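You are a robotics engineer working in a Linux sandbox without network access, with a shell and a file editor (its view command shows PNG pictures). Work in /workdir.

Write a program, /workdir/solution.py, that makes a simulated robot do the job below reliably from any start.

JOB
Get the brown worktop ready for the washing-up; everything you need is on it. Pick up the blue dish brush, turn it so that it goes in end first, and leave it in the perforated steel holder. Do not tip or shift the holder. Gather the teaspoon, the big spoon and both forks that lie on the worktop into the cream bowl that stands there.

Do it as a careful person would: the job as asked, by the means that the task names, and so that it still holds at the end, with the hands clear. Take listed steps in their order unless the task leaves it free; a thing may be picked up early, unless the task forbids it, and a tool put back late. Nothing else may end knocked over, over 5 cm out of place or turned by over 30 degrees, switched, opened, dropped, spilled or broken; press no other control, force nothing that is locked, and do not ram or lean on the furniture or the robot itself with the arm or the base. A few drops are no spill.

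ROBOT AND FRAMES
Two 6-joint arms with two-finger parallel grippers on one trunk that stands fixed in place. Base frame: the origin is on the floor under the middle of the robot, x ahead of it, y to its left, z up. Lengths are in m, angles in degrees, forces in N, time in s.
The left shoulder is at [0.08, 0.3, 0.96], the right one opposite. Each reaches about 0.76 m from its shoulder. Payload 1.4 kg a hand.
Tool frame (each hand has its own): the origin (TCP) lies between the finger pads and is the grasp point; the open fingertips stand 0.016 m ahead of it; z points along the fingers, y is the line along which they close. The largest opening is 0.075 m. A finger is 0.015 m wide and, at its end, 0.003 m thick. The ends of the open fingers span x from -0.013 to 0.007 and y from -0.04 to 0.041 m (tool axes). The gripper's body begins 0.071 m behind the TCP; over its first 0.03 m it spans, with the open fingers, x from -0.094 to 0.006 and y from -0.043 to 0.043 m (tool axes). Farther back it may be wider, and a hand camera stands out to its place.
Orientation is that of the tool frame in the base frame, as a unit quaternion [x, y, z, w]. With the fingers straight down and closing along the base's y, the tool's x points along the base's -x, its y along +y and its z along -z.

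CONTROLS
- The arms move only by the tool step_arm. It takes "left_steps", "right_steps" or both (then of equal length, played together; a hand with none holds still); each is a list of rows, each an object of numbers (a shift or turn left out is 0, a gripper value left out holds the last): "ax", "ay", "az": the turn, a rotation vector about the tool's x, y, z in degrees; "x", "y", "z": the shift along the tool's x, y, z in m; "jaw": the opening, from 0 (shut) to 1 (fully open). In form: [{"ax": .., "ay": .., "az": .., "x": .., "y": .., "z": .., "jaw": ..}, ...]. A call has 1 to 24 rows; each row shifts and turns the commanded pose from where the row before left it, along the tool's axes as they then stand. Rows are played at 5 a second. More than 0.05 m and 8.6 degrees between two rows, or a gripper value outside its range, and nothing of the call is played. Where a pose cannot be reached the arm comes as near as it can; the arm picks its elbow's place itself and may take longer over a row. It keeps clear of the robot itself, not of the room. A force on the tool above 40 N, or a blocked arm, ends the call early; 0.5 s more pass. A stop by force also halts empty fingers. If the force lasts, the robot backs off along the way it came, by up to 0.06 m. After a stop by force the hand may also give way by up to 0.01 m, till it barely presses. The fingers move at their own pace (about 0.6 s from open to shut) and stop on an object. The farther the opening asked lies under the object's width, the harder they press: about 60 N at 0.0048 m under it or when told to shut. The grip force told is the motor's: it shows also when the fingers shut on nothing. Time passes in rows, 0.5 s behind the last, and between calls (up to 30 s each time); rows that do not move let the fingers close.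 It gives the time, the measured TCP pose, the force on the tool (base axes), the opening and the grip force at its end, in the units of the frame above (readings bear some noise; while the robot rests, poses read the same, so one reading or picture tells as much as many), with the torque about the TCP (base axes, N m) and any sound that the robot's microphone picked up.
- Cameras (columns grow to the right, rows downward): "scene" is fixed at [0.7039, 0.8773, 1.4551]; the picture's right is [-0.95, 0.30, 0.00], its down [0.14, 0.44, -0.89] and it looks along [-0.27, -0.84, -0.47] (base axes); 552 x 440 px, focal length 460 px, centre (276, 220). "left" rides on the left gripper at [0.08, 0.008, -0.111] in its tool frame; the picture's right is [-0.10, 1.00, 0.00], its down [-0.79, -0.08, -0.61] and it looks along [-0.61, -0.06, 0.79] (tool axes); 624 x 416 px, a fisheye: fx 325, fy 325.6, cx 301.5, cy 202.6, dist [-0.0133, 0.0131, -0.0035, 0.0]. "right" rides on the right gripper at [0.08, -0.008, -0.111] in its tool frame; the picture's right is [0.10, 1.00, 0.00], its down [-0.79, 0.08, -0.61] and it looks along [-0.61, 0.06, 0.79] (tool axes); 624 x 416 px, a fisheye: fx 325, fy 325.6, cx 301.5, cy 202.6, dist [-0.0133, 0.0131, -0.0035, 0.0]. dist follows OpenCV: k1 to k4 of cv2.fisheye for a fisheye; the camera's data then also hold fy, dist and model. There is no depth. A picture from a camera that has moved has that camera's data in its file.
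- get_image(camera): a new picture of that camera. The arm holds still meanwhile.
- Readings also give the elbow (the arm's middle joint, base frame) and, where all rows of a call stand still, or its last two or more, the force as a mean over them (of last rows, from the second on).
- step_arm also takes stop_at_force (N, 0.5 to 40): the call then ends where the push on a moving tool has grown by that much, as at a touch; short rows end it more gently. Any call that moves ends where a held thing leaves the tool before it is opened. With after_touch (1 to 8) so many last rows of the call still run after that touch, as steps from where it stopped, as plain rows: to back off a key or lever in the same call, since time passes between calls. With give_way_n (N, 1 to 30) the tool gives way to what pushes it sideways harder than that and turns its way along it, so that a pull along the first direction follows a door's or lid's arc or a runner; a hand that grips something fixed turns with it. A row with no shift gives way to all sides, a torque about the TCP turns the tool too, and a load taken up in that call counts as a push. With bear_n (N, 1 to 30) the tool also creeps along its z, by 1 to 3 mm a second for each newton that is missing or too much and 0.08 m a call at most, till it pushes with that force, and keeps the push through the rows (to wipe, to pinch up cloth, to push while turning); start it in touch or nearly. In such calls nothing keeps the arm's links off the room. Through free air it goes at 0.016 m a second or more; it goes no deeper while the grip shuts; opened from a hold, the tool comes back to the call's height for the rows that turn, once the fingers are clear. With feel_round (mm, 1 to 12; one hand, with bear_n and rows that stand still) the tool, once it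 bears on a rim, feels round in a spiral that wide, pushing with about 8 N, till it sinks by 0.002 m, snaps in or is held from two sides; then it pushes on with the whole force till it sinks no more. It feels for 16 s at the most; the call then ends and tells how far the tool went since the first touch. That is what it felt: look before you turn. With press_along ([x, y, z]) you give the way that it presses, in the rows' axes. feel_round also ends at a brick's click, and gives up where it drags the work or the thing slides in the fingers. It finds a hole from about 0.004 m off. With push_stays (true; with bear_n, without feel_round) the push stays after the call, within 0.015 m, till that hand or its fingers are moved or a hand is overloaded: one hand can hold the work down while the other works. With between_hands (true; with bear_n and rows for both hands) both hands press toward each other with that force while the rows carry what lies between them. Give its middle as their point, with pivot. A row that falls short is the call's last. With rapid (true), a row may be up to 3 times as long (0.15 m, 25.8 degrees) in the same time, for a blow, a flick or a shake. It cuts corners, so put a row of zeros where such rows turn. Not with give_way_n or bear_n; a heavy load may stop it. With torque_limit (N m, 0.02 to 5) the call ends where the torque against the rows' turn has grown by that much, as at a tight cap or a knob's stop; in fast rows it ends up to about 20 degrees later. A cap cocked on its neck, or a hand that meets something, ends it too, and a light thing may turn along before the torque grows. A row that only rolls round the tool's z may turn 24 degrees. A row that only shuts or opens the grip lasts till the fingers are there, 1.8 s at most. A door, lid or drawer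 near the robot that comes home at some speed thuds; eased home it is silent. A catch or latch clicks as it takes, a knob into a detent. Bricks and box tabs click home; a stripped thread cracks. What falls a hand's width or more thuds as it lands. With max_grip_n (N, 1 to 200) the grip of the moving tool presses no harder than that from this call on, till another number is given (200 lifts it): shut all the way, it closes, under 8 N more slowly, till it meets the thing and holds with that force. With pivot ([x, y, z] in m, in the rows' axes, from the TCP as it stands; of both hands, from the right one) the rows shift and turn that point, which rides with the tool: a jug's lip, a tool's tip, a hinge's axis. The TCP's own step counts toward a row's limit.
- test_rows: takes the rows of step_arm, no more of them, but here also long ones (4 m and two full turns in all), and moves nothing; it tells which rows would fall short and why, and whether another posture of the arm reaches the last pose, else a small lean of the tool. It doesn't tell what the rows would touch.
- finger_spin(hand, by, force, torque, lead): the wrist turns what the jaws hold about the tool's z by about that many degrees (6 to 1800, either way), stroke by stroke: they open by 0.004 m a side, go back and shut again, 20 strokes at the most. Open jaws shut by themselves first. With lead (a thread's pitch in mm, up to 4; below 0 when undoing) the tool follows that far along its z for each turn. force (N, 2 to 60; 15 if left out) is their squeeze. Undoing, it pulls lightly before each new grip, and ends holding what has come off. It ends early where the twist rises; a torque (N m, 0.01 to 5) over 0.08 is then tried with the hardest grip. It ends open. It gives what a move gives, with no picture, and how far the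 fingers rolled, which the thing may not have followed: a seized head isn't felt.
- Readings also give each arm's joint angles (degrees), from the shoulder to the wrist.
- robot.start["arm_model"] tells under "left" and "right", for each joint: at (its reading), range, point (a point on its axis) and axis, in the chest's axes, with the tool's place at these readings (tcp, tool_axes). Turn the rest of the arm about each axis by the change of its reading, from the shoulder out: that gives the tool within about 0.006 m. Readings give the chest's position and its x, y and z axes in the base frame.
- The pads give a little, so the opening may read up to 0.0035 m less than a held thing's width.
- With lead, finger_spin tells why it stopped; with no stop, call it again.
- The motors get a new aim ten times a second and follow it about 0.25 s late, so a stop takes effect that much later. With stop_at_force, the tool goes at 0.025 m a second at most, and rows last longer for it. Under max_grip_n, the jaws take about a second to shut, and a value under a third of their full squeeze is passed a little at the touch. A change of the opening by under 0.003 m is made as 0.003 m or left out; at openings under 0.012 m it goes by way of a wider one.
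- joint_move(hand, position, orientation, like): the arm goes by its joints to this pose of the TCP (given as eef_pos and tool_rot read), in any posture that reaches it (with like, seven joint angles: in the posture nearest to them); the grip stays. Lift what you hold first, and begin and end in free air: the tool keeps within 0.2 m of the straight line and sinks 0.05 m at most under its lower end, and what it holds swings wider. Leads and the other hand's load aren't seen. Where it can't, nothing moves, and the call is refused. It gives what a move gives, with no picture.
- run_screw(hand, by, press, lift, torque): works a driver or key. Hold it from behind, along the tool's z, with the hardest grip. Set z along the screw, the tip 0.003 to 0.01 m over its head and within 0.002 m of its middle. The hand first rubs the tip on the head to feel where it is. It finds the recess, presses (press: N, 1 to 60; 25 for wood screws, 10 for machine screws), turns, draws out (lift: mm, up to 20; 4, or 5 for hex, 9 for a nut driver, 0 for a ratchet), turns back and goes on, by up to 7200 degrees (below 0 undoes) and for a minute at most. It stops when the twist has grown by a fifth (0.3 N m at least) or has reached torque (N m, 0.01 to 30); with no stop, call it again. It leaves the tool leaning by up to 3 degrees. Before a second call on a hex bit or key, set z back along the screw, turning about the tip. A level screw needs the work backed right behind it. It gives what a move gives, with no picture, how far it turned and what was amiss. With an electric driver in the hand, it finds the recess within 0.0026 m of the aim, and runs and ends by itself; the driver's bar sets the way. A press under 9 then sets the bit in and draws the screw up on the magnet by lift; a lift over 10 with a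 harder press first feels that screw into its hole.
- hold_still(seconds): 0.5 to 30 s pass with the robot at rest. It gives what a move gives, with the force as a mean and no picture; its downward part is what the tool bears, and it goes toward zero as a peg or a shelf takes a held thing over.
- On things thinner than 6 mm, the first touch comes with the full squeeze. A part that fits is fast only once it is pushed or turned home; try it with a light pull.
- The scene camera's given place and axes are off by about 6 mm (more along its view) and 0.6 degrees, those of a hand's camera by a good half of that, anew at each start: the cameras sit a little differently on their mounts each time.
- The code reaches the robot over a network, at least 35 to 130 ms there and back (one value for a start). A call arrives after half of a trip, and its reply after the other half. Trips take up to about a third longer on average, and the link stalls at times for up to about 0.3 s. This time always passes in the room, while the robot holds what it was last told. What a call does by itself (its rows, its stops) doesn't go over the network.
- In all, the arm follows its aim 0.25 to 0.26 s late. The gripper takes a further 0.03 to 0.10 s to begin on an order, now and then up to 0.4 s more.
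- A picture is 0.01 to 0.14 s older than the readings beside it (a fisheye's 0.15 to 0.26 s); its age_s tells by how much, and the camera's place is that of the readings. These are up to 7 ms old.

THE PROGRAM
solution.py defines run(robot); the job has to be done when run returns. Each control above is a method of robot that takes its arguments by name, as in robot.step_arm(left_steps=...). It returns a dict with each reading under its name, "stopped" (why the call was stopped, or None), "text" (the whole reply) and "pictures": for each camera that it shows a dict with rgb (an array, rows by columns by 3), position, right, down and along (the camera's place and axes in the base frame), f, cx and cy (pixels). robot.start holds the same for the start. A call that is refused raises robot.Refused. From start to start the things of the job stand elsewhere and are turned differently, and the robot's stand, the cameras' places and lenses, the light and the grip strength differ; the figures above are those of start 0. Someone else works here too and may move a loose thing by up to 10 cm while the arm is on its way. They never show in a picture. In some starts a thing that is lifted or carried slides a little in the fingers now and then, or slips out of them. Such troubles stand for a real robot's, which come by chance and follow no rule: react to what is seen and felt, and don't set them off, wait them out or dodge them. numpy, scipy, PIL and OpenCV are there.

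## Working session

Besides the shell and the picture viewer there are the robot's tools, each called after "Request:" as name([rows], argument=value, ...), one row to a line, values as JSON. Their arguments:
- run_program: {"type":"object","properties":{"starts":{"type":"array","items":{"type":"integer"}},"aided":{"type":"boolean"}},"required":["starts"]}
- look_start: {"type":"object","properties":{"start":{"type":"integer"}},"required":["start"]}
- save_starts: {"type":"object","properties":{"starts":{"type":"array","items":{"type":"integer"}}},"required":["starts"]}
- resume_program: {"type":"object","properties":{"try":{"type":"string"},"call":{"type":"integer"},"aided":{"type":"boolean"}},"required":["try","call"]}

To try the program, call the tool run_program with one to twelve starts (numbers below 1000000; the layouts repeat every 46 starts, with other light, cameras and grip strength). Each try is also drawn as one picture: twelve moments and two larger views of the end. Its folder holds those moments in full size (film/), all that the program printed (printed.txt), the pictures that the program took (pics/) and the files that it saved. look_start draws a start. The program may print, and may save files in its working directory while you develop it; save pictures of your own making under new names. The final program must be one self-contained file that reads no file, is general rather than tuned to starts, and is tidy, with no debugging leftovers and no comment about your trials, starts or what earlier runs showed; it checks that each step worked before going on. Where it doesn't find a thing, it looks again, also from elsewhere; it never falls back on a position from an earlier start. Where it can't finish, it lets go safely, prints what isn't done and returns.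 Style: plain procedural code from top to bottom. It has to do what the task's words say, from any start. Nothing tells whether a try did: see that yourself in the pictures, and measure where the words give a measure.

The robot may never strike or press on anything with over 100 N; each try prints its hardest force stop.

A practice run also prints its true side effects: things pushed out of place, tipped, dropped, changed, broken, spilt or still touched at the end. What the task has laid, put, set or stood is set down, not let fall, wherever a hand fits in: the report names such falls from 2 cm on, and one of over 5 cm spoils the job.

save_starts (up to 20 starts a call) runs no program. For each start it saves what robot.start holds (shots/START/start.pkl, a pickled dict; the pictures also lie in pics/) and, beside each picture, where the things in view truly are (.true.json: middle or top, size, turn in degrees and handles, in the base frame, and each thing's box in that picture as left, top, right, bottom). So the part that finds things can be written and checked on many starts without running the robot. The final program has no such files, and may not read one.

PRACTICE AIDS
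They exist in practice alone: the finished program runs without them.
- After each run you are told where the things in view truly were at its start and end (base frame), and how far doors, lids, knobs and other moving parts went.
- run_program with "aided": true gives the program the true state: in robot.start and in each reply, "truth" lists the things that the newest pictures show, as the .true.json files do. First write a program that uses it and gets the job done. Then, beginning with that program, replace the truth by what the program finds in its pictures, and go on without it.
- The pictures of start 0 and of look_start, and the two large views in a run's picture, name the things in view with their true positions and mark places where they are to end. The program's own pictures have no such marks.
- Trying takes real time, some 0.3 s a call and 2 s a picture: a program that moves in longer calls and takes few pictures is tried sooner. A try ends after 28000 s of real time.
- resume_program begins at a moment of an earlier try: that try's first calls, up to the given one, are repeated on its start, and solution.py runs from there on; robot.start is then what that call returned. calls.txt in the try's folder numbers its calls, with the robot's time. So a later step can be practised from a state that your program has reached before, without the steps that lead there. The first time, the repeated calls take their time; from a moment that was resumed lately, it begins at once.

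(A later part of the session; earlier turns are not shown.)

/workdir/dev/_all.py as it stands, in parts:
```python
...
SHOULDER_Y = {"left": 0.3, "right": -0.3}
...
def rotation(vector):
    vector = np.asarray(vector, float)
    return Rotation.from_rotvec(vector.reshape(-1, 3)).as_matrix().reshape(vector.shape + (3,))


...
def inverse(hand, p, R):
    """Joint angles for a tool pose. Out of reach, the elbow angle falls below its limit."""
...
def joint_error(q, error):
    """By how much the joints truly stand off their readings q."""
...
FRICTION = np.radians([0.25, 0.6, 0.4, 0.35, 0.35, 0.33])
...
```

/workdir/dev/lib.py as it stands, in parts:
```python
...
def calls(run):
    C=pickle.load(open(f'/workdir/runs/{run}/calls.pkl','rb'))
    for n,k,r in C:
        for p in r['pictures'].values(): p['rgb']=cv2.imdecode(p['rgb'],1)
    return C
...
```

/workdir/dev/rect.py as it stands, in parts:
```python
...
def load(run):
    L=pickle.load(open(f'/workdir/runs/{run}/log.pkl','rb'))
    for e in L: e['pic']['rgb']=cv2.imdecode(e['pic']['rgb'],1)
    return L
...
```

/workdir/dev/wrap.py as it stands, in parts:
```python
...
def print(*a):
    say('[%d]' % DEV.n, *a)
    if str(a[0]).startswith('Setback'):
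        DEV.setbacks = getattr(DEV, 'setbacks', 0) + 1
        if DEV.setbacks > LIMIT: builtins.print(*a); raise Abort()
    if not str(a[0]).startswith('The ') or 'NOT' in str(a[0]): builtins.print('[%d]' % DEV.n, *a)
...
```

View /workdir/view/a.png

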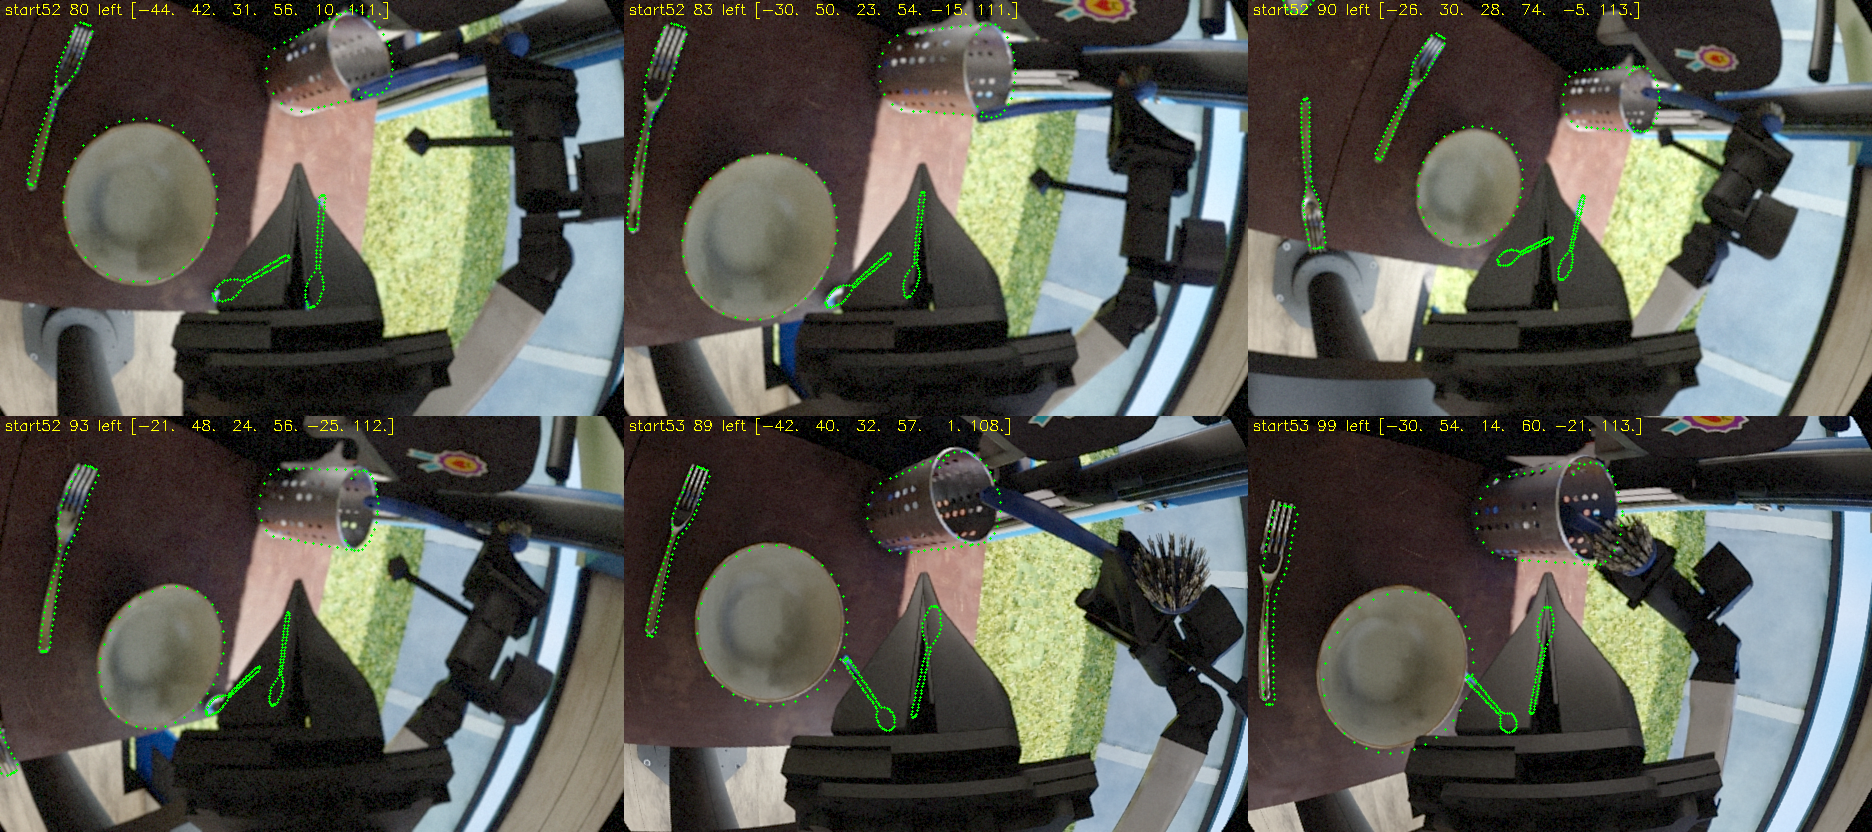

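```bash
cd /workdir/dev && cat > t_trace.py <<'EOF'
from lib import *
run,a,b=sys.argv[1],int(sys.argv[2]),int(sys.argv[3])
C=pickle.load(open(f'/workdir/runs/{run}/calls.pkl','rb')); now=None
def pose(r,h): return np.array(r[h+'_eef_pos']),Rotation.from_quat(r[h+'_tool_rot']).as_matrix()
for i,(n,k,r) in enumerate(C[:b+1]):
    if i>=a and n=='step_arm':
        (h,rows),=[(x[:-6],v) for x,v in k.items()]; p,R=pose(now,h)
        for w in rows: p=p+R@[w.get(x,0) for x in 'xyz']; R=R@rotation(np.radians([w.get('a'+x,0) for x in 'xyz']))
        print(i,h[0],len(rows),'aim',np.degrees(inverse(h,p,R)).round(),'got',np.degrees(inverse(h,*pose(r,h))).round(),'read',np.round(r[h+'_joint angles']),'miss',((pose(r,h)[0]-p)*1e3).round(), 'F',np.round(r[h+'_contact_force']))
        if 'v' in sys.argv: print('     ',[l[:200] for l in r['text'].split('\n') if not l.startswith(('left_','right_','t:','chest','truth'))][:3])
    if n!='get_image': now=r
EOF
python3 t_trace.py 013_start52 72 77 v; python3 t_trace.py 013_start53 72 97
```

```text
72 r 3 aim [-11.  62.  29.  66.   4. -15.] got [-11.  63.  28.  67.   4. -15.] read [-11.  63.   0.  28.  66.  86. -15.] miss [-1. -1. -5.] F [ 2. -2. -0.]
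      ["right joints allow a turn about the tool's z of: [130.0, -100.0]"]
73 r 8 aim [-12.  66.  30.  63.   4. -15.] got [-12.  64.  30.  64.   4. -15.] read [-12.  64.   0.  30.  64.  86. -15.] miss [-0.  0. 15.] F [-4.  2.  0.]
      ["right joints allow a turn about the tool's z of: [130.0, -100.0]"]
74 r 1 aim [-12.  64.  30.  64.   4. -15.] got [-12.  64.  30.  63.   4. -15.] read [-12.  64.   0.  30.  63.  86. -15.] miss [ 2. -1. -2.] F [ 4. -0.  2.]
      ["right joints allow a turn about the tool's z of: [130.0, -100.0]"]
75 r 13 aim [-11.  66.  22.  86.   4. -15.] got [-11.  66.  22.  84.   4. -15.] read [-11.  66.   0.  23.  84.  86. -15.] miss [ 9. -3. -2.] F [-4.  1.  0.]
      ["right joints allow a turn about the tool's z of: [130.0, -100.0]"]
76 r 22 aim [ -0.  36.  63. -19. -14.  15.] got [  0.  58.  18.  22. -16.  17.] read [  0.  63.   0.   8.  28. 106.  17.] miss [ 26.   1. -53.] F [22.  0. 16.]
      ["right joints allow a turn about the tool's z of: [100.0, -130.0]"]
77 l 24 aim [-43.  42.  30.  57.  10. 109.] got [-43.  40.  33.  56.  10. 109.] read [  43.   40.    0.   33.   55.  100. -109.] miss [-2.  5.  9.] F [ 0. -1.  3.]
      ["left joints allow a turn about the tool's z of: [0.0, -10.0]"]
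72 r 7 aim [-11.  61.  39.  65.  -1.  -8.] got [-11.  59.  41.  64.  -1.  -8.] read [-10.  59.   0.  41.  64.  91.  -8.] miss [0. 3. 7.] F [3. 1. 1.]
73 r 1 aim [-11.  59.  41.  64.  -1.  -8.] got [-11.  59.  41.  64.  -1.  -8.] read [-11.  59.   0.  41.  64.  91.  -8.] miss [-1. -1.  0.] F [-12.   2.   0.]
74 r 10 aim [-10.  67.  23.  82.  -2.  -9.] got [-10.  66.  23.  80.  -2.  -9.] read [-10.  66.   0.  23.  80.  92.  -9.] miss [ 8. -4.  3.] F [ 1. -1.  1.]
75 r 21 aim [-11.  50.  27.  59.  67. 107.] got [-12.  56.  17.  77.  33.  54.] read [-12.  56.   0.  16.  78.  57.  54.] miss [  -8.  -52. -120.] F [-1.  1. -2.]
76 l 24 aim [-38.  38.  41.  68.   5. 102.] got [-39.  38.  41.  68.   5. 101.] read [  38.   38.    0.   41.   68.   95. -101.] miss [-2.  0.  7.] F [ 1. -1.  2.]
77 l 3 aim [-44.  43.  33.  63.  11. 111.] got [-44.  42.  35.  63.  10. 112.] read [  44.   42.    0.   35.   62.  100. -112.] miss [-0.  2. -4.] F [-8. 10. -7.]
80 l 5 aim [-30.  47.  30.  56. -21. 112.] got [-31.  48.  29.  56. -20. 112.] read [  31.   48.    0.   29.   56.   70. -113.] miss [-2. -4. -1.] F [ 5. -3.  3.]
83 l 24 aim [ 19. -12.  88.  80.  -0.   1.] got [ 19. -12.  88.  79.  -1.   1.] read [-19. -12.   0.  88.  79.  90.  -1.] miss [ 7. -1. -1.] F [3. 0. 3.]
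84 l 1 aim [ 20. -13.  89.  79.  -0.  -0.] got [ 20. -12.  88.  80.   0.  -1.] read [-20. -12.   0.  88.  80.  90.   0.] miss [-0.  1. -0.] F [3. 1. 5.]
85 r 10 aim [ -8.  47.  27.  60.  61. 106.] got [ -8.  45.  33.  57.  61. 107.] read [ -8.  45.   0.  32.  57.  29. 106.] miss [-3. -0.  2.] F [ 9. -3.  3.]
86 l 24 aim [-40.  40.  32.  60.   1. 102.] got [-39.  38.  35.  59.   1. 101.] read [  39.   38.    0.   35.   59.   91. -101.] miss [-2.  7.  2.] F [-9.  8. -7.]
87 l 2 aim [-42.  41.  31.  58.   1. 108.] got [-42.  40.  32.  57.   1. 108.] read [  42.   40.    0.   32.   57.   91. -108.] miss [-1.  0. -0.] F [-9.  9. -8.]
90 l 3 aim [-30.  48.  29.  53. -21. 113.] got [-30.  52.  18.  58. -21. 113.] read [  30.   53.    0.   18.   58.   69. -113.] miss [ 2. -2.  5.] F [-4.  1. -0.]
93 r 4 aim [ -8.  47.  27.  60.  59. 104.] got [ -9.  47.  24.  62.  59. 103.] read [ -8.  47.   0.  24.  62.  31. 103.] miss [-5. -3. 12.] F [-9.  2. -6.]
94 r 4 aim [ -8.  47.  27.  60.  59. 104.] got [ -8.  48.  26.  61.  59. 104.] read [ -8.  48.   0.  26.  61.  31. 104.] miss [ 3. -1. -9.] F [-9.  3. -6.]
95 r 3 aim [ -8.  47.  27.  60.  59. 103.] got [ -8.  47.  27.  60.  59. 104.] read [ -8.  47.   0.  26.  60.  31. 104.] miss [ 1.  1. -1.] F [-2.  0. -3.]
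96 r 24 aim [ -6.  59.  37.  48.  54. 101.] got [ -7.  58.  35.  49.  54. 101.] read [ -6.  58.   0.  35.  49.  36. 101.] miss [-1. -0. 15.] F [-13.   3.  -4.]
97 r 2 aim [ -6.  60.  34.  49.  54. 100.] got [ -6.  60.  33.  49.  54. 100.] read [ -6.  60.   0.  34.  49.  36. 100.] miss [ 1. -0. -0.] F [-13.   2.  -3.]
```

```bash
cd /workdir/dev && cat > t_cmd.py <<'EOF'
from lib import *
def pose(r,h): return np.array(r[h+'_eef_pos']),Rotation.from_quat(r[h+'_tool_rot']).as_matrix()
for run in sys.argv[1:]:
    C=pickle.load(open(f'/workdir/runs/{run}/calls.pkl','rb')); cmd={h:pose(C[0][2],h) for h in SHOULDER_Y}; out={h:[] for h in cmd}
    for i,(n,k,r) in enumerate(C):
        if n=='step_arm':
            (h,rows),=[(x[:-6],v) for x,v in k.items()]; p,R=cmd[h]
            for w in rows: p=p+R@[w.get(x,0) for x in 'xyz']; R=R@rotation(np.radians([w.get('a'+x,0) for x in 'xyz']))
            cmd[h]=(p,R) if not r['stopped'] else pose(r,h)
            out[h].append('%d:%.0f/%.0f'%(i,1e3*np.linalg.norm(p-pose(r,h)[0]),np.degrees(Rotation.from_matrix(R.T@pose(r,h)[1]).magnitude())))
    for h in out: print(run,h,' '.join(out[h][::3]))
EOF
python3 t_cmd.py 013_start56 013_start53
```

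```text
013_start56 left 1:7/1 7:1/0 16:5/1 25:8/1 32:1/1 78:5/1 161:5/1 168:7/1 173:3/0 176:3/0 183:9/1 193:5/1 198:5/1 205:6/1 208:7/0 211:8/1 216:4/0 221:8/1
013_start56 right 4:7/1 33:2/0 42:5/1 51:9/1 58:1/0 63:3/1 70:8/1 73:2/1 83:21/3 88:2/1 93:4/1 102:3/0 109:5/1 112:8/1 117:6/1 122:6/1 129:6/1 136:6/1 141:11/1 144:2/1 151:5/1 154:4/0 186:3/1 224:4/1 233:6/1
013_start53 left 1:5/1 7:2/0 16:6/1 25:6/1 32:2/1 80:3/0 86:4/1 102:4/1 184:4/1 189:9/1 196:1/1 201:2/0 204:6/1 207:8/1 212:3/0 217:10/1 227:2/1 232:7/1 239:5/1 242:7/1 245:3/1 250:3/0 253:8/1 256:5/0 261:4/0 270:7/1 277:2/1 280:5/1 285:14/2 290:10/1
013_start53 right 4:6/1 33:2/1 42:4/0 51:9/1 58:2/0 63:1/0 70:4/0 73:5/0 85:151/55 95:154/54 100:164/55 105:190/55 114:243/55 121:335/55 124:347/55 129:330/55 132:342/56 137:334/56 142:244/55 149:265/56 156:299/55 159:277/54 164:328/55 167:360/55 172:249/55 179:150/55 223:254/55 296:174/56 305:155/55
```

```bash
cd /workdir/dev && python3 - <<'EOF'
from lib import *
import re, collections
for run,i in ('013_start53',75),('013_start52',76),('013_start52',95):
    C=pickle.load(open(f'/workdir/runs/{run}/calls.pkl','rb')); r=C[i][2]
    print(run,i,[l[:330] for l in r['text'].split('\n') if not re.match(r'(left|right)_|t:|chest|(left|right) joints',l)], {k:v for k,v in r.items() if not re.match(r'(left|right)_|chest|text|truth|pictures',k)}, 'dt',r['t']-C[i-1][2]['t'],len(list(C[i][1].values())[0]))
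cnt=collections.Counter()
for f in glob.glob('/workdir/runs/01[23]*/calls.pkl'):
    C=pickle.load(open(f,'rb'))
    for i,(n,k,r) in enumerate(C):
        if n=='step_arm':
            for l in r['text'].split('\n'):
                if not re.match(r'(left|right)_|t:|chest|(left|right) joints',l): cnt[re.sub(r'[-\d.]+','#',l)[:200]]+=1
print(cnt.most_common(12))
EOF
for r in 50 53; do grep -B4 -A1 "Setback" ../runs/013_start$r/log.txt | cut -c1-140; done; grep -B5 "Setback" ../runs/013_start60/log.txt | cut -c1-140
```

```text
013_start53 75 ["right hand out of reach, approached as far as the arm can: row 13 (row 13: the arm can't take that pose from this posture; short by 0.022 m and 7.0 degrees)"] {'stopped': None, 't': 142.6, 'right hand out of reach, approached as far as the arm can': "row 13 (row 13: the arm can't take that pose from this posture; short by 0.022 m and 7.0 degrees)", "right joints allow a turn about the tool's z of": [60.0, 0.0]} dt 4.199999999999989 21
013_start52 76 [] {'stopped': None, 't': 144.7, "right joints allow a turn about the tool's z of": [100.0, -130.0]} dt 6.0 22
013_start52 95 ['stops so far: 1', 'stopped in row 9 (right hand): the arm was blocked; the commanded pose is now the measured one'] {'stopped': 'stopped in row 9 (right hand): the arm was blocked; the commanded pose is now the measured one', 't': 187.4, "right joints allow a turn about the tool's z of": [0.0, 0.0], 'stops so far': 1, 'stopped in row 9 (right hand)': 'the arm was blocked; the commanded pose is now the measured one'} dt 3.4000000000000057 9
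[('stops so far: #', 17), ('right hand out of reach, approached as far as the arm can: row # (row #: joint # at its end (# is at the shoulder); short by # m and # degrees)', 17), ('stopped in row # (right hand): the arm was blocked; the commanded pose is now the measured one', 2), ('stopped in row # (left hand): the held thing left the tool; the commanded pose is now the measured one', 1), ("right hand out of reach, approached as far as the arm can: row # (row #: the arm can't take that pose from this posture; short by # m and # degrees)", 1), ("left hand out of reach, approached as far as the arm can: row # (row #: the arm can't take that pose from this posture; short by # m and # degrees)", 1)]
   [213] first fork     0.41/0.47 at [536. 448. 858.] yaw -92 tilt 1 err [-5. 12. -1.] true -96.0/0
   at grasp [1.95 0.36 0.37] [1.2, -1.2, 2.0]
   gap 0.0063 51.7 [-3.4, -1.6, 0.0]
   STOP call 220 stopped in row 7 (left hand): the held thing left the tool; the commanded pose is now the measured one
[220] Setback: the first fork isn't in the fingers.
   [232] fork loose     0.87/1.00 at [538. 434. 860.] yaw -101 tilt 1 err [-3. -5.  1.] true -101.0/0
--
   at grasp [ 1.65  0.12 -3.4 ] [-0.5, -0.4, 1.3]
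   gap 0.006 52.6 [-1.3, 0.4, 0.9]
   [283] bowl           0.83/0.61 at [556.  43.] err [-3. -2.]
   place [ 1.8   0.18 -0.26  0.01 -0.02  0.06] 0.0 0.016
[287] Setback: the left hand doesn't get where it should.
   lowered [ 1.53 -0.31  3.88] [-1.5, -0.5, 1.0]
   at grasp [-2.27  0.35 -9.24] [-3.5, 0.6, 1.7]
   gap 0.0062 58.5 [-0.9, 0.6, 0.8]
   [247] bowl           0.84/0.69 at [504. -65.] err [-3.  8.]
   place [ 4.87  0.15  0.3  -0.    0.02  0.07] 0.0 0.025
[251] Setback: the left hand doesn't get where it should.
   lowered [ 0.63 -1.27  0.86] [0.8, 0.0, 1.8]
   [202] second fork    0.88/0.56 at [621. -17. 857.] yaw -70 tilt 0 err [-1.  1. -2.] true -71.0/0
   [205] second fork    0.87/0.56 at [620. -16. 858.] yaw -72 tilt 0 err [-2.  2. -1.] true -71.0/0
   [205] holder?        0.03/0.04 at [ 570. -274.] err [ 0. 16.]
   at grasp [ 5.59  0.71 12.09] [-3.8, -1.2, 0.0]
   gap 0.0 39.4 [3.9, 2.1, 1.1]
[209] Setback: the second fork isn't in the fingers.
```

```bash
cd /workdir/dev && python3 t_trace.py 013_start50 284 287;  python3 t_trace.py 013_start53 248 251; echo; python3 t_trace.py 013_start60 204 209; echo; python3 t_trace.py 013_start50 214 220; grep -E "plan (first|second)" ../runs/013_start{50,60}/log.txt | cut -c1-130; grep -l "joint 4 at its end" ../runs/01[23]*/calls.txt; python3 - <<'EOF'
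import pickle,glob
for f in sorted(glob.glob('/workdir/runs/01[23]*/calls.pkl')):
    C=pickle.load(open(f,'rb')); L=[(i,v[v.index('(')+1:][8:40]) for i,(n,k,r) in enumerate(C) for kk,v in r.items() if 'out of reach' in kk]
    if L: print(f[14:26],L[:3],len(L))
EOF
```

```text
284 l 3 aim [-30.  54.  26.  69.  -6.  46.] got [-30.  55.  27.  68.  -6.  46.] read [ 30.  55.   0.  27.  68.  84. -46.] miss [-0.  0. -9.] F [ 8. -5.  1.]
285 l 2 aim [-30.  54.  26.  69.  -5.  45.] got [-31.  54.  27.  68.  -5.  45.] read [ 30.  54.   0.  27.  68.  85. -46.] miss [-1. -2. -2.] F [-2.  2. -2.]
286 l 2 aim [-30.  55.  26.  69.  -6.  46.] got [-30.  56.  22.  70.  -6.  46.] read [ 30.  56.   0.  23.  70.  84. -46.] miss [ 1. -1. 13.] F [-3.  2. -2.]
287 l 2 aim [-31.  54.  26.  69.  -5.  45.] got [-31.  56.  27.  68.  -5.  46.] read [ 31.  56.   0.  27.  68.  85. -46.] miss [ -0.   1. -17.] F [ 9. -4.  2.]
248 l 3 aim [-40.  54.  26.  70.  -6.  39.] got [-40.  54.  26.  71.  -6.  38.] read [ 40.  54.   0.  26.  71.  84. -38.] miss [-5. -2. -3.] F [-9.  7. -4.]
249 l 2 aim [-40.  53.  26.  71.  -5.  39.] got [-40.  54.  27.  70.  -6.  39.] read [ 40.  54.   0.  26.  70.  84. -39.] miss [ 0. -2. -7.] F [ 8. -8.  1.]
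250 l 2 aim [-40.  55.  26.  71.  -6.  38.] got [-40.  55.  23.  72.  -6.  39.] read [ 40.  55.   0.  23.  72.  84. -39.] miss [ 2.  1. 11.] F [-6.  6. -2.]
251 l 2 aim [-40.  54.  26.  71.  -6.  39.] got [-40.  54.  28.  70.  -6.  39.] read [ 40.  55.   0.  27.  71.  84. -39.] miss [ -2.  -0. -14.] F [ 8. -7.  2.]

206 r 3 aim [22. 67. 29. 60. -1. 93.] got [22. 66. 31. 59. -1. 93.] read [22. 66.  0. 31. 59. 90. 93.] miss [-3. -1. -3.] F [-8. -4. -2.]
207 r 4 aim [22. 65. 30. 60. -1. 93.] got [23. 64. 31. 58. -1. 93.] read [22. 65.  0. 31. 59. 91. 93.] miss [-0. -0. -7.] F [7. 2. 0.]
208 r 5 aim [22. 68. 29. 57. -1. 92.] got [22. 68. 26. 59. -1. 93.] read [22. 68.  0. 27. 58. 91. 93.] miss [ 1.  3. 16.] F [-4. -1.  0.]
209 r 1 aim [22. 68. 26. 59. -1. 93.] got [22. 67. 29. 57. -1. 93.] read [22. 68.  0. 28. 57. 91. 93.] miss [-1.  0. -8.] F [4. 2. 1.]

214 l 5 aim [ 13.  48.  58.  65.  23. -74.] got [ 13.  48.  58.  65.  22. -73.] read [-13.  48.   0.  58.  65. 112.  73.] miss [-1. -2. -2.] F [-6. -1. -0.]
215 l 3 aim [ 13.  47.  58.  66.  22. -73.] got [ 13.  48.  58.  65.  22. -73.] read [-13.  48.   0.  58.  65. 112.  73.] miss [ 3.  2. -7.] F [5. 1. 0.]
216 l 2 aim [ 12.  48.  58.  65.  22. -73.] got [ 13.  48.  58.  66.  22. -73.] read [-13.  48.   0.  58.  66. 112.  73.] miss [-3.  1. -2.] F [-2.  0. -1.]
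217 l 2 aim [ 13.  48.  57.  65.  22. -73.] got [ 13.  48.  57.  65.  22. -73.] read [-13.  48.   0.  58.  65. 112.  73.] miss [-2. -0. -4.] F [-3. -1. -1.]
218 l 7 aim [ 14.  50.  61.  61.  22. -72.] got [ 13.  48.  61.  61.  22. -73.] read [-13.  48.   0.  61.  61. 112.  73.] miss [ 6. -1. 18.] F [ 1. -1.  2.]
219 l 1 aim [ 13.  48.  61.  61.  22. -73.] got [ 14.  48.  61.  61.  22. -72.] read [-14.  48.   0.  61.  61. 112.  72.] miss [-0.  1. -1.] F [-3. -2.  0.]
220 l 7 aim [ 12.  48.  51.  72.  23. -73.] got [ 13.  48.  51.  71.  23. -72.] read [-13.  48.   0.  52.  71. 113.  72.] miss [-2.  3. -5.] F [ 0. -0.  0.]
../runs/013_start50/log.txt:   plan first fork left 3 [ 0.01  0.37 -0.    0.01  2.71  0.18 -0.    0.02 -0.01  0.06] 0.0 0.0
../runs/013_start50/log.txt:   plan first fork left 0 [ 0.01  0.    0.   -0.04  4.01  0.17  0.26  0.01  0.02  0.06] 0.0 0.0
../runs/013_start50/log.txt:   plan first fork left 3 [ 0.01  0.37  0.   -0.03  2.64  0.18 -0.06  0.02 -0.01  0.06] 0.0 0.0
../runs/013_start50/log.txt:   plan first fork left 3 [ 0.01  0.4   0.    0.    2.52  0.17  0.02  0.02 -0.01  0.06] 0.0 0.0
../runs/013_start50/log.txt:   plan second fork left 3 [ 0.01  0.31  0.    0.03  2.04  0.18 -0.18  0.01 -0.02  0.06] 0.0 0.0
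../runs/013_start50/log.txt:   plan second fork left 3 [ 0.01  0.37  0.    0.01  2.88  0.18  0.04  0.02 -0.01  0.06] 0.0 0.0
../runs/013_start60/log.txt:   plan first fork left 3 [ 0.01  0.46 -0.   -0.    1.76  0.17 -0.11  0.   -0.02  0.06] 0.0 0.0
../runs/013_start60/log.txt:   plan second fork right 0 [ 0.01 -0.    0.4   0.05  4.89  0.16  0.01  0.    0.02  0.07] 0.0 0.0
../runs/013_start60/log.txt:   plan second fork right 0 [ 0.01 -0.    0.39 -0.12  5.07  0.16  0.1  -0.01  0.02  0.07] 0.0 0.0
012_start0/c [(110, 'joint 4 at its end (1 is at the ')] 1
013_start52/ [(96, 'oint 3 at its end (1 is at the s'), (97, 'oint 3 at its end (1 is at the s'), (98, 'joint 3 at its end (1 is at the ')] 16
013_start53/ [(75, "the arm can't take that pose fro")] 1
013_start63/ [(225, "the arm can't take that pose fro")] 1
```

```bash
cd /workdir/dev && cat > t_aim.py <<'EOF'
from lib import *
def pose(r,h): return np.array(r[h+'_eef_pos']),Rotation.from_quat(r[h+'_tool_rot']).as_matrix()
def data(run,h):
    C=pickle.load(open(f'/workdir/runs/{run}/calls.pkl','rb')); p,R=pose(C[0][2],h); D=[]; lead=np.zeros(6); q0=inverse(h,p,R)
    for i,(n,k,r) in enumerate(C):
        if n=='step_arm' and h+'_steps' in k:
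            if r['stopped'] or any('out of reach' in x for x in r): break
            for w in k[h+'_steps']:
                p=p+R@[w.get(x,0) for x in 'xyz']; R=R@rotation(np.radians([w.get('a'+x,0) for x in 'xyz'])); q=inverse(h,p,R); lead=np.clip(lead+q-q0,-FRICTION,FRICTION); q0=q
            m=inverse(h,*pose(r,h))
            if pose(r,h)[0][2]>.9 and m[2]>np.radians(38) and r[h+'_finger_gap']<.001: D.append((q,m,lead/FRICTION,p,R))
    return C,[np.array(x) for x in zip(*D)]
for run in sys.argv[1:]:
    for h in SHOULDER_Y:
        C,(A,M,L,P,RR)=data(run,h); e=np.zeros(19); e[6:10]=1; load=joint_error(M,e); d=np.degrees(A-M); s=''
        for j in range(6):
            X=np.c_[L[:,j],np.ones(len(L)),load[:,j]]; c=np.linalg.lstsq(X,d[:,j],rcond=None)[0]; s+=' | %.2f %5.2f %5.2f ±%.2f'%(*c,(d[:,j]-X@c).std())
        print(run[9:],h[0],len(A),s)
EOF
python3 t_aim.py 013_start{56,57,60,61,63} 012_start{1,3}; python3 - <<'EOF'
import pickle,glob,numpy as np
for f in sorted(glob.glob('/workdir/runs/013*/calls.pkl'))[:5]:
    r=pickle.load(open(f,'rb'))[0][2]; print(r['left_eef_pos'],r['left_tool_rot'],r['right_eef_pos'],r['right_tool_rot'])
EOF
```

```text
56 l 17  | 0.22  0.04  0.00 ±0.13 | 0.64  0.39 -0.54 ±0.27 | 0.23  1.03 -1.43 ±0.51 | 0.31 -0.33  1.00 ±0.31 | 0.22  0.04  0.56 ±0.15 | 0.31  0.03  0.00 ±0.18
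56 r 23  | 0.27 -0.13  0.00 ±0.15 | 0.37  0.12  0.03 ±0.31 | 0.10 -1.27  1.08 ±0.59 | 0.40 -0.01  0.44 ±0.31 | 0.34 -0.03  0.06 ±0.23 | 0.22 -0.07  0.00 ±0.23
57 l 16  | 0.20 -0.10  0.00 ±0.12 | 0.65  0.30 -0.57 ±0.21 | 0.40  3.04 -4.12 ±0.35 | 0.21 -0.04  0.73 ±0.22 | 0.20  0.07  0.35 ±0.14 | 0.27 -0.04  0.00 ±0.19
57 r 24  | 0.16  0.02  0.00 ±0.12 | 0.59  0.38 -0.77 ±0.26 | 0.36 -0.27  0.63 ±0.43 | 0.23 -0.15 -0.03 ±0.26 | 0.30 -0.03  0.35 ±0.13 | 0.27  0.03  0.00 ±0.18
60 l 14  | 0.19 -0.16  0.00 ±0.16 | 0.59  0.65 -1.37 ±0.22 | 0.28 -0.30  0.30 ±0.47 | 0.34 -0.18  0.53 ±0.24 | 0.28  0.21  0.35 ±0.15 | 0.39 -0.06  0.00 ±0.19
60 r 27  | 0.22 -0.11  0.00 ±0.18 | 0.68  0.64 -0.82 ±0.27 | 0.26 -0.33  0.01 ±0.48 | 0.18  0.34 -0.46 ±0.38 | 0.35  0.10  0.14 ±0.15 | 0.30 -0.10  0.00 ±0.21
61 l 20  | 0.19 -0.02  0.00 ±0.11 | 0.57  0.10 -0.10 ±0.26 | 0.40  2.92 -3.66 ±0.43 | 0.16 -0.28  0.54 ±0.31 | 0.24  0.02  0.43 ±0.13 | 0.21 -0.01  0.00 ±0.14
61 r 23  | 0.25 -0.28  0.00 ±0.19 | 0.60  0.41 -0.70 ±0.18 | 0.31 -1.13  1.72 ±0.50 | 0.17 -0.07 -0.25 ±0.38 | 0.17  0.15  0.34 ±0.21 | 0.18 -0.20  0.00 ±0.24
63 l 15  | 0.26  0.06  0.00 ±0.13 | 0.52  0.42 -0.84 ±0.19 | 0.24 -1.28  1.74 ±0.24 | 0.35 -0.23  0.88 ±0.16 | 0.34 -0.13  0.55 ±0.17 | 0.18  0.14  0.00 ±0.21
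63 r 24  | 0.27 -0.03  0.00 ±0.17 | 0.68  0.30 -0.88 ±0.19 | 0.42 -0.15  0.58 ±0.31 | 0.22 -0.23  0.14 ±0.25 | 0.26 -0.07  0.14 ±0.19 | 0.24 -0.01  0.00 ±0.27
1 l 28  | 0.27 -0.07  0.00 ±0.13 | 0.64  0.33 -0.97 ±0.18 | 0.23 -0.12  0.58 ±0.27 | 0.25 -0.07 -0.36 ±0.25 | 0.24  0.16  0.38 ±0.13 | 0.31 -0.02  0.00 ±0.17
1 r 17  | 0.28  0.07  0.00 ±0.11 | 0.64  0.02 -0.18 ±0.27 | 0.47 -1.06  1.71 ±0.40 | 0.34 -0.43  0.68 ±0.38 | 0.27 -0.10  0.44 ±0.18 | 0.20  0.17  0.00 ±0.21
3 l 15  | 0.15 -0.11  0.00 ±0.17 | 0.61 -0.06 -0.18 ±0.17 | 0.22  1.17 -1.07 ±0.33 | 0.12 -0.49  0.34 ±0.41 | 0.28  0.16  0.27 ±0.19 | 0.22  0.02  0.00 ±0.35
3 r 25  | 0.23  0.11  0.00 ±0.12 | 0.47  0.02  0.09 ±0.23 | 0.34  3.85 -4.85 ±0.39 | 0.23 -0.33  0.59 ±0.33 | 0.12 -0.03  0.70 ±0.15 | 0.30  0.02  0.00 ±0.17
[0.3977, 0.299, 0.8873] [0.005, 1.0, 0.003, 0.002] [0.3123, -0.5506, 0.8877] [0.002, 1.0, -0.006, 0.002]
[0.3976, 0.3028, 0.8859] [-0.001, 1.0, 0.003, 0.002] [0.2594, -0.5895, 0.8877] [0.003, 1.0, -0.006, 0.003]
[0.3971, 0.3005, 0.8864] [0.004, 1.0, 0.006, 0.001] [0.2662, -0.5845, 0.8875] [0.003, 1.0, -0.004, 0.004]
[0.3978, 0.2966, 0.8862] [0.006, 1.0, -0.004, 0.003] [0.2605, -0.5891, 0.8866] [0.002, 1.0, -0.004, -0.002]
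[0.3966, 0.2968, 0.8862] [0.006, 1.0, -0.003, 0.0] [0.2986, -0.5629, 0.8872] [0.002, 1.0, -0.003, 0.005]
```

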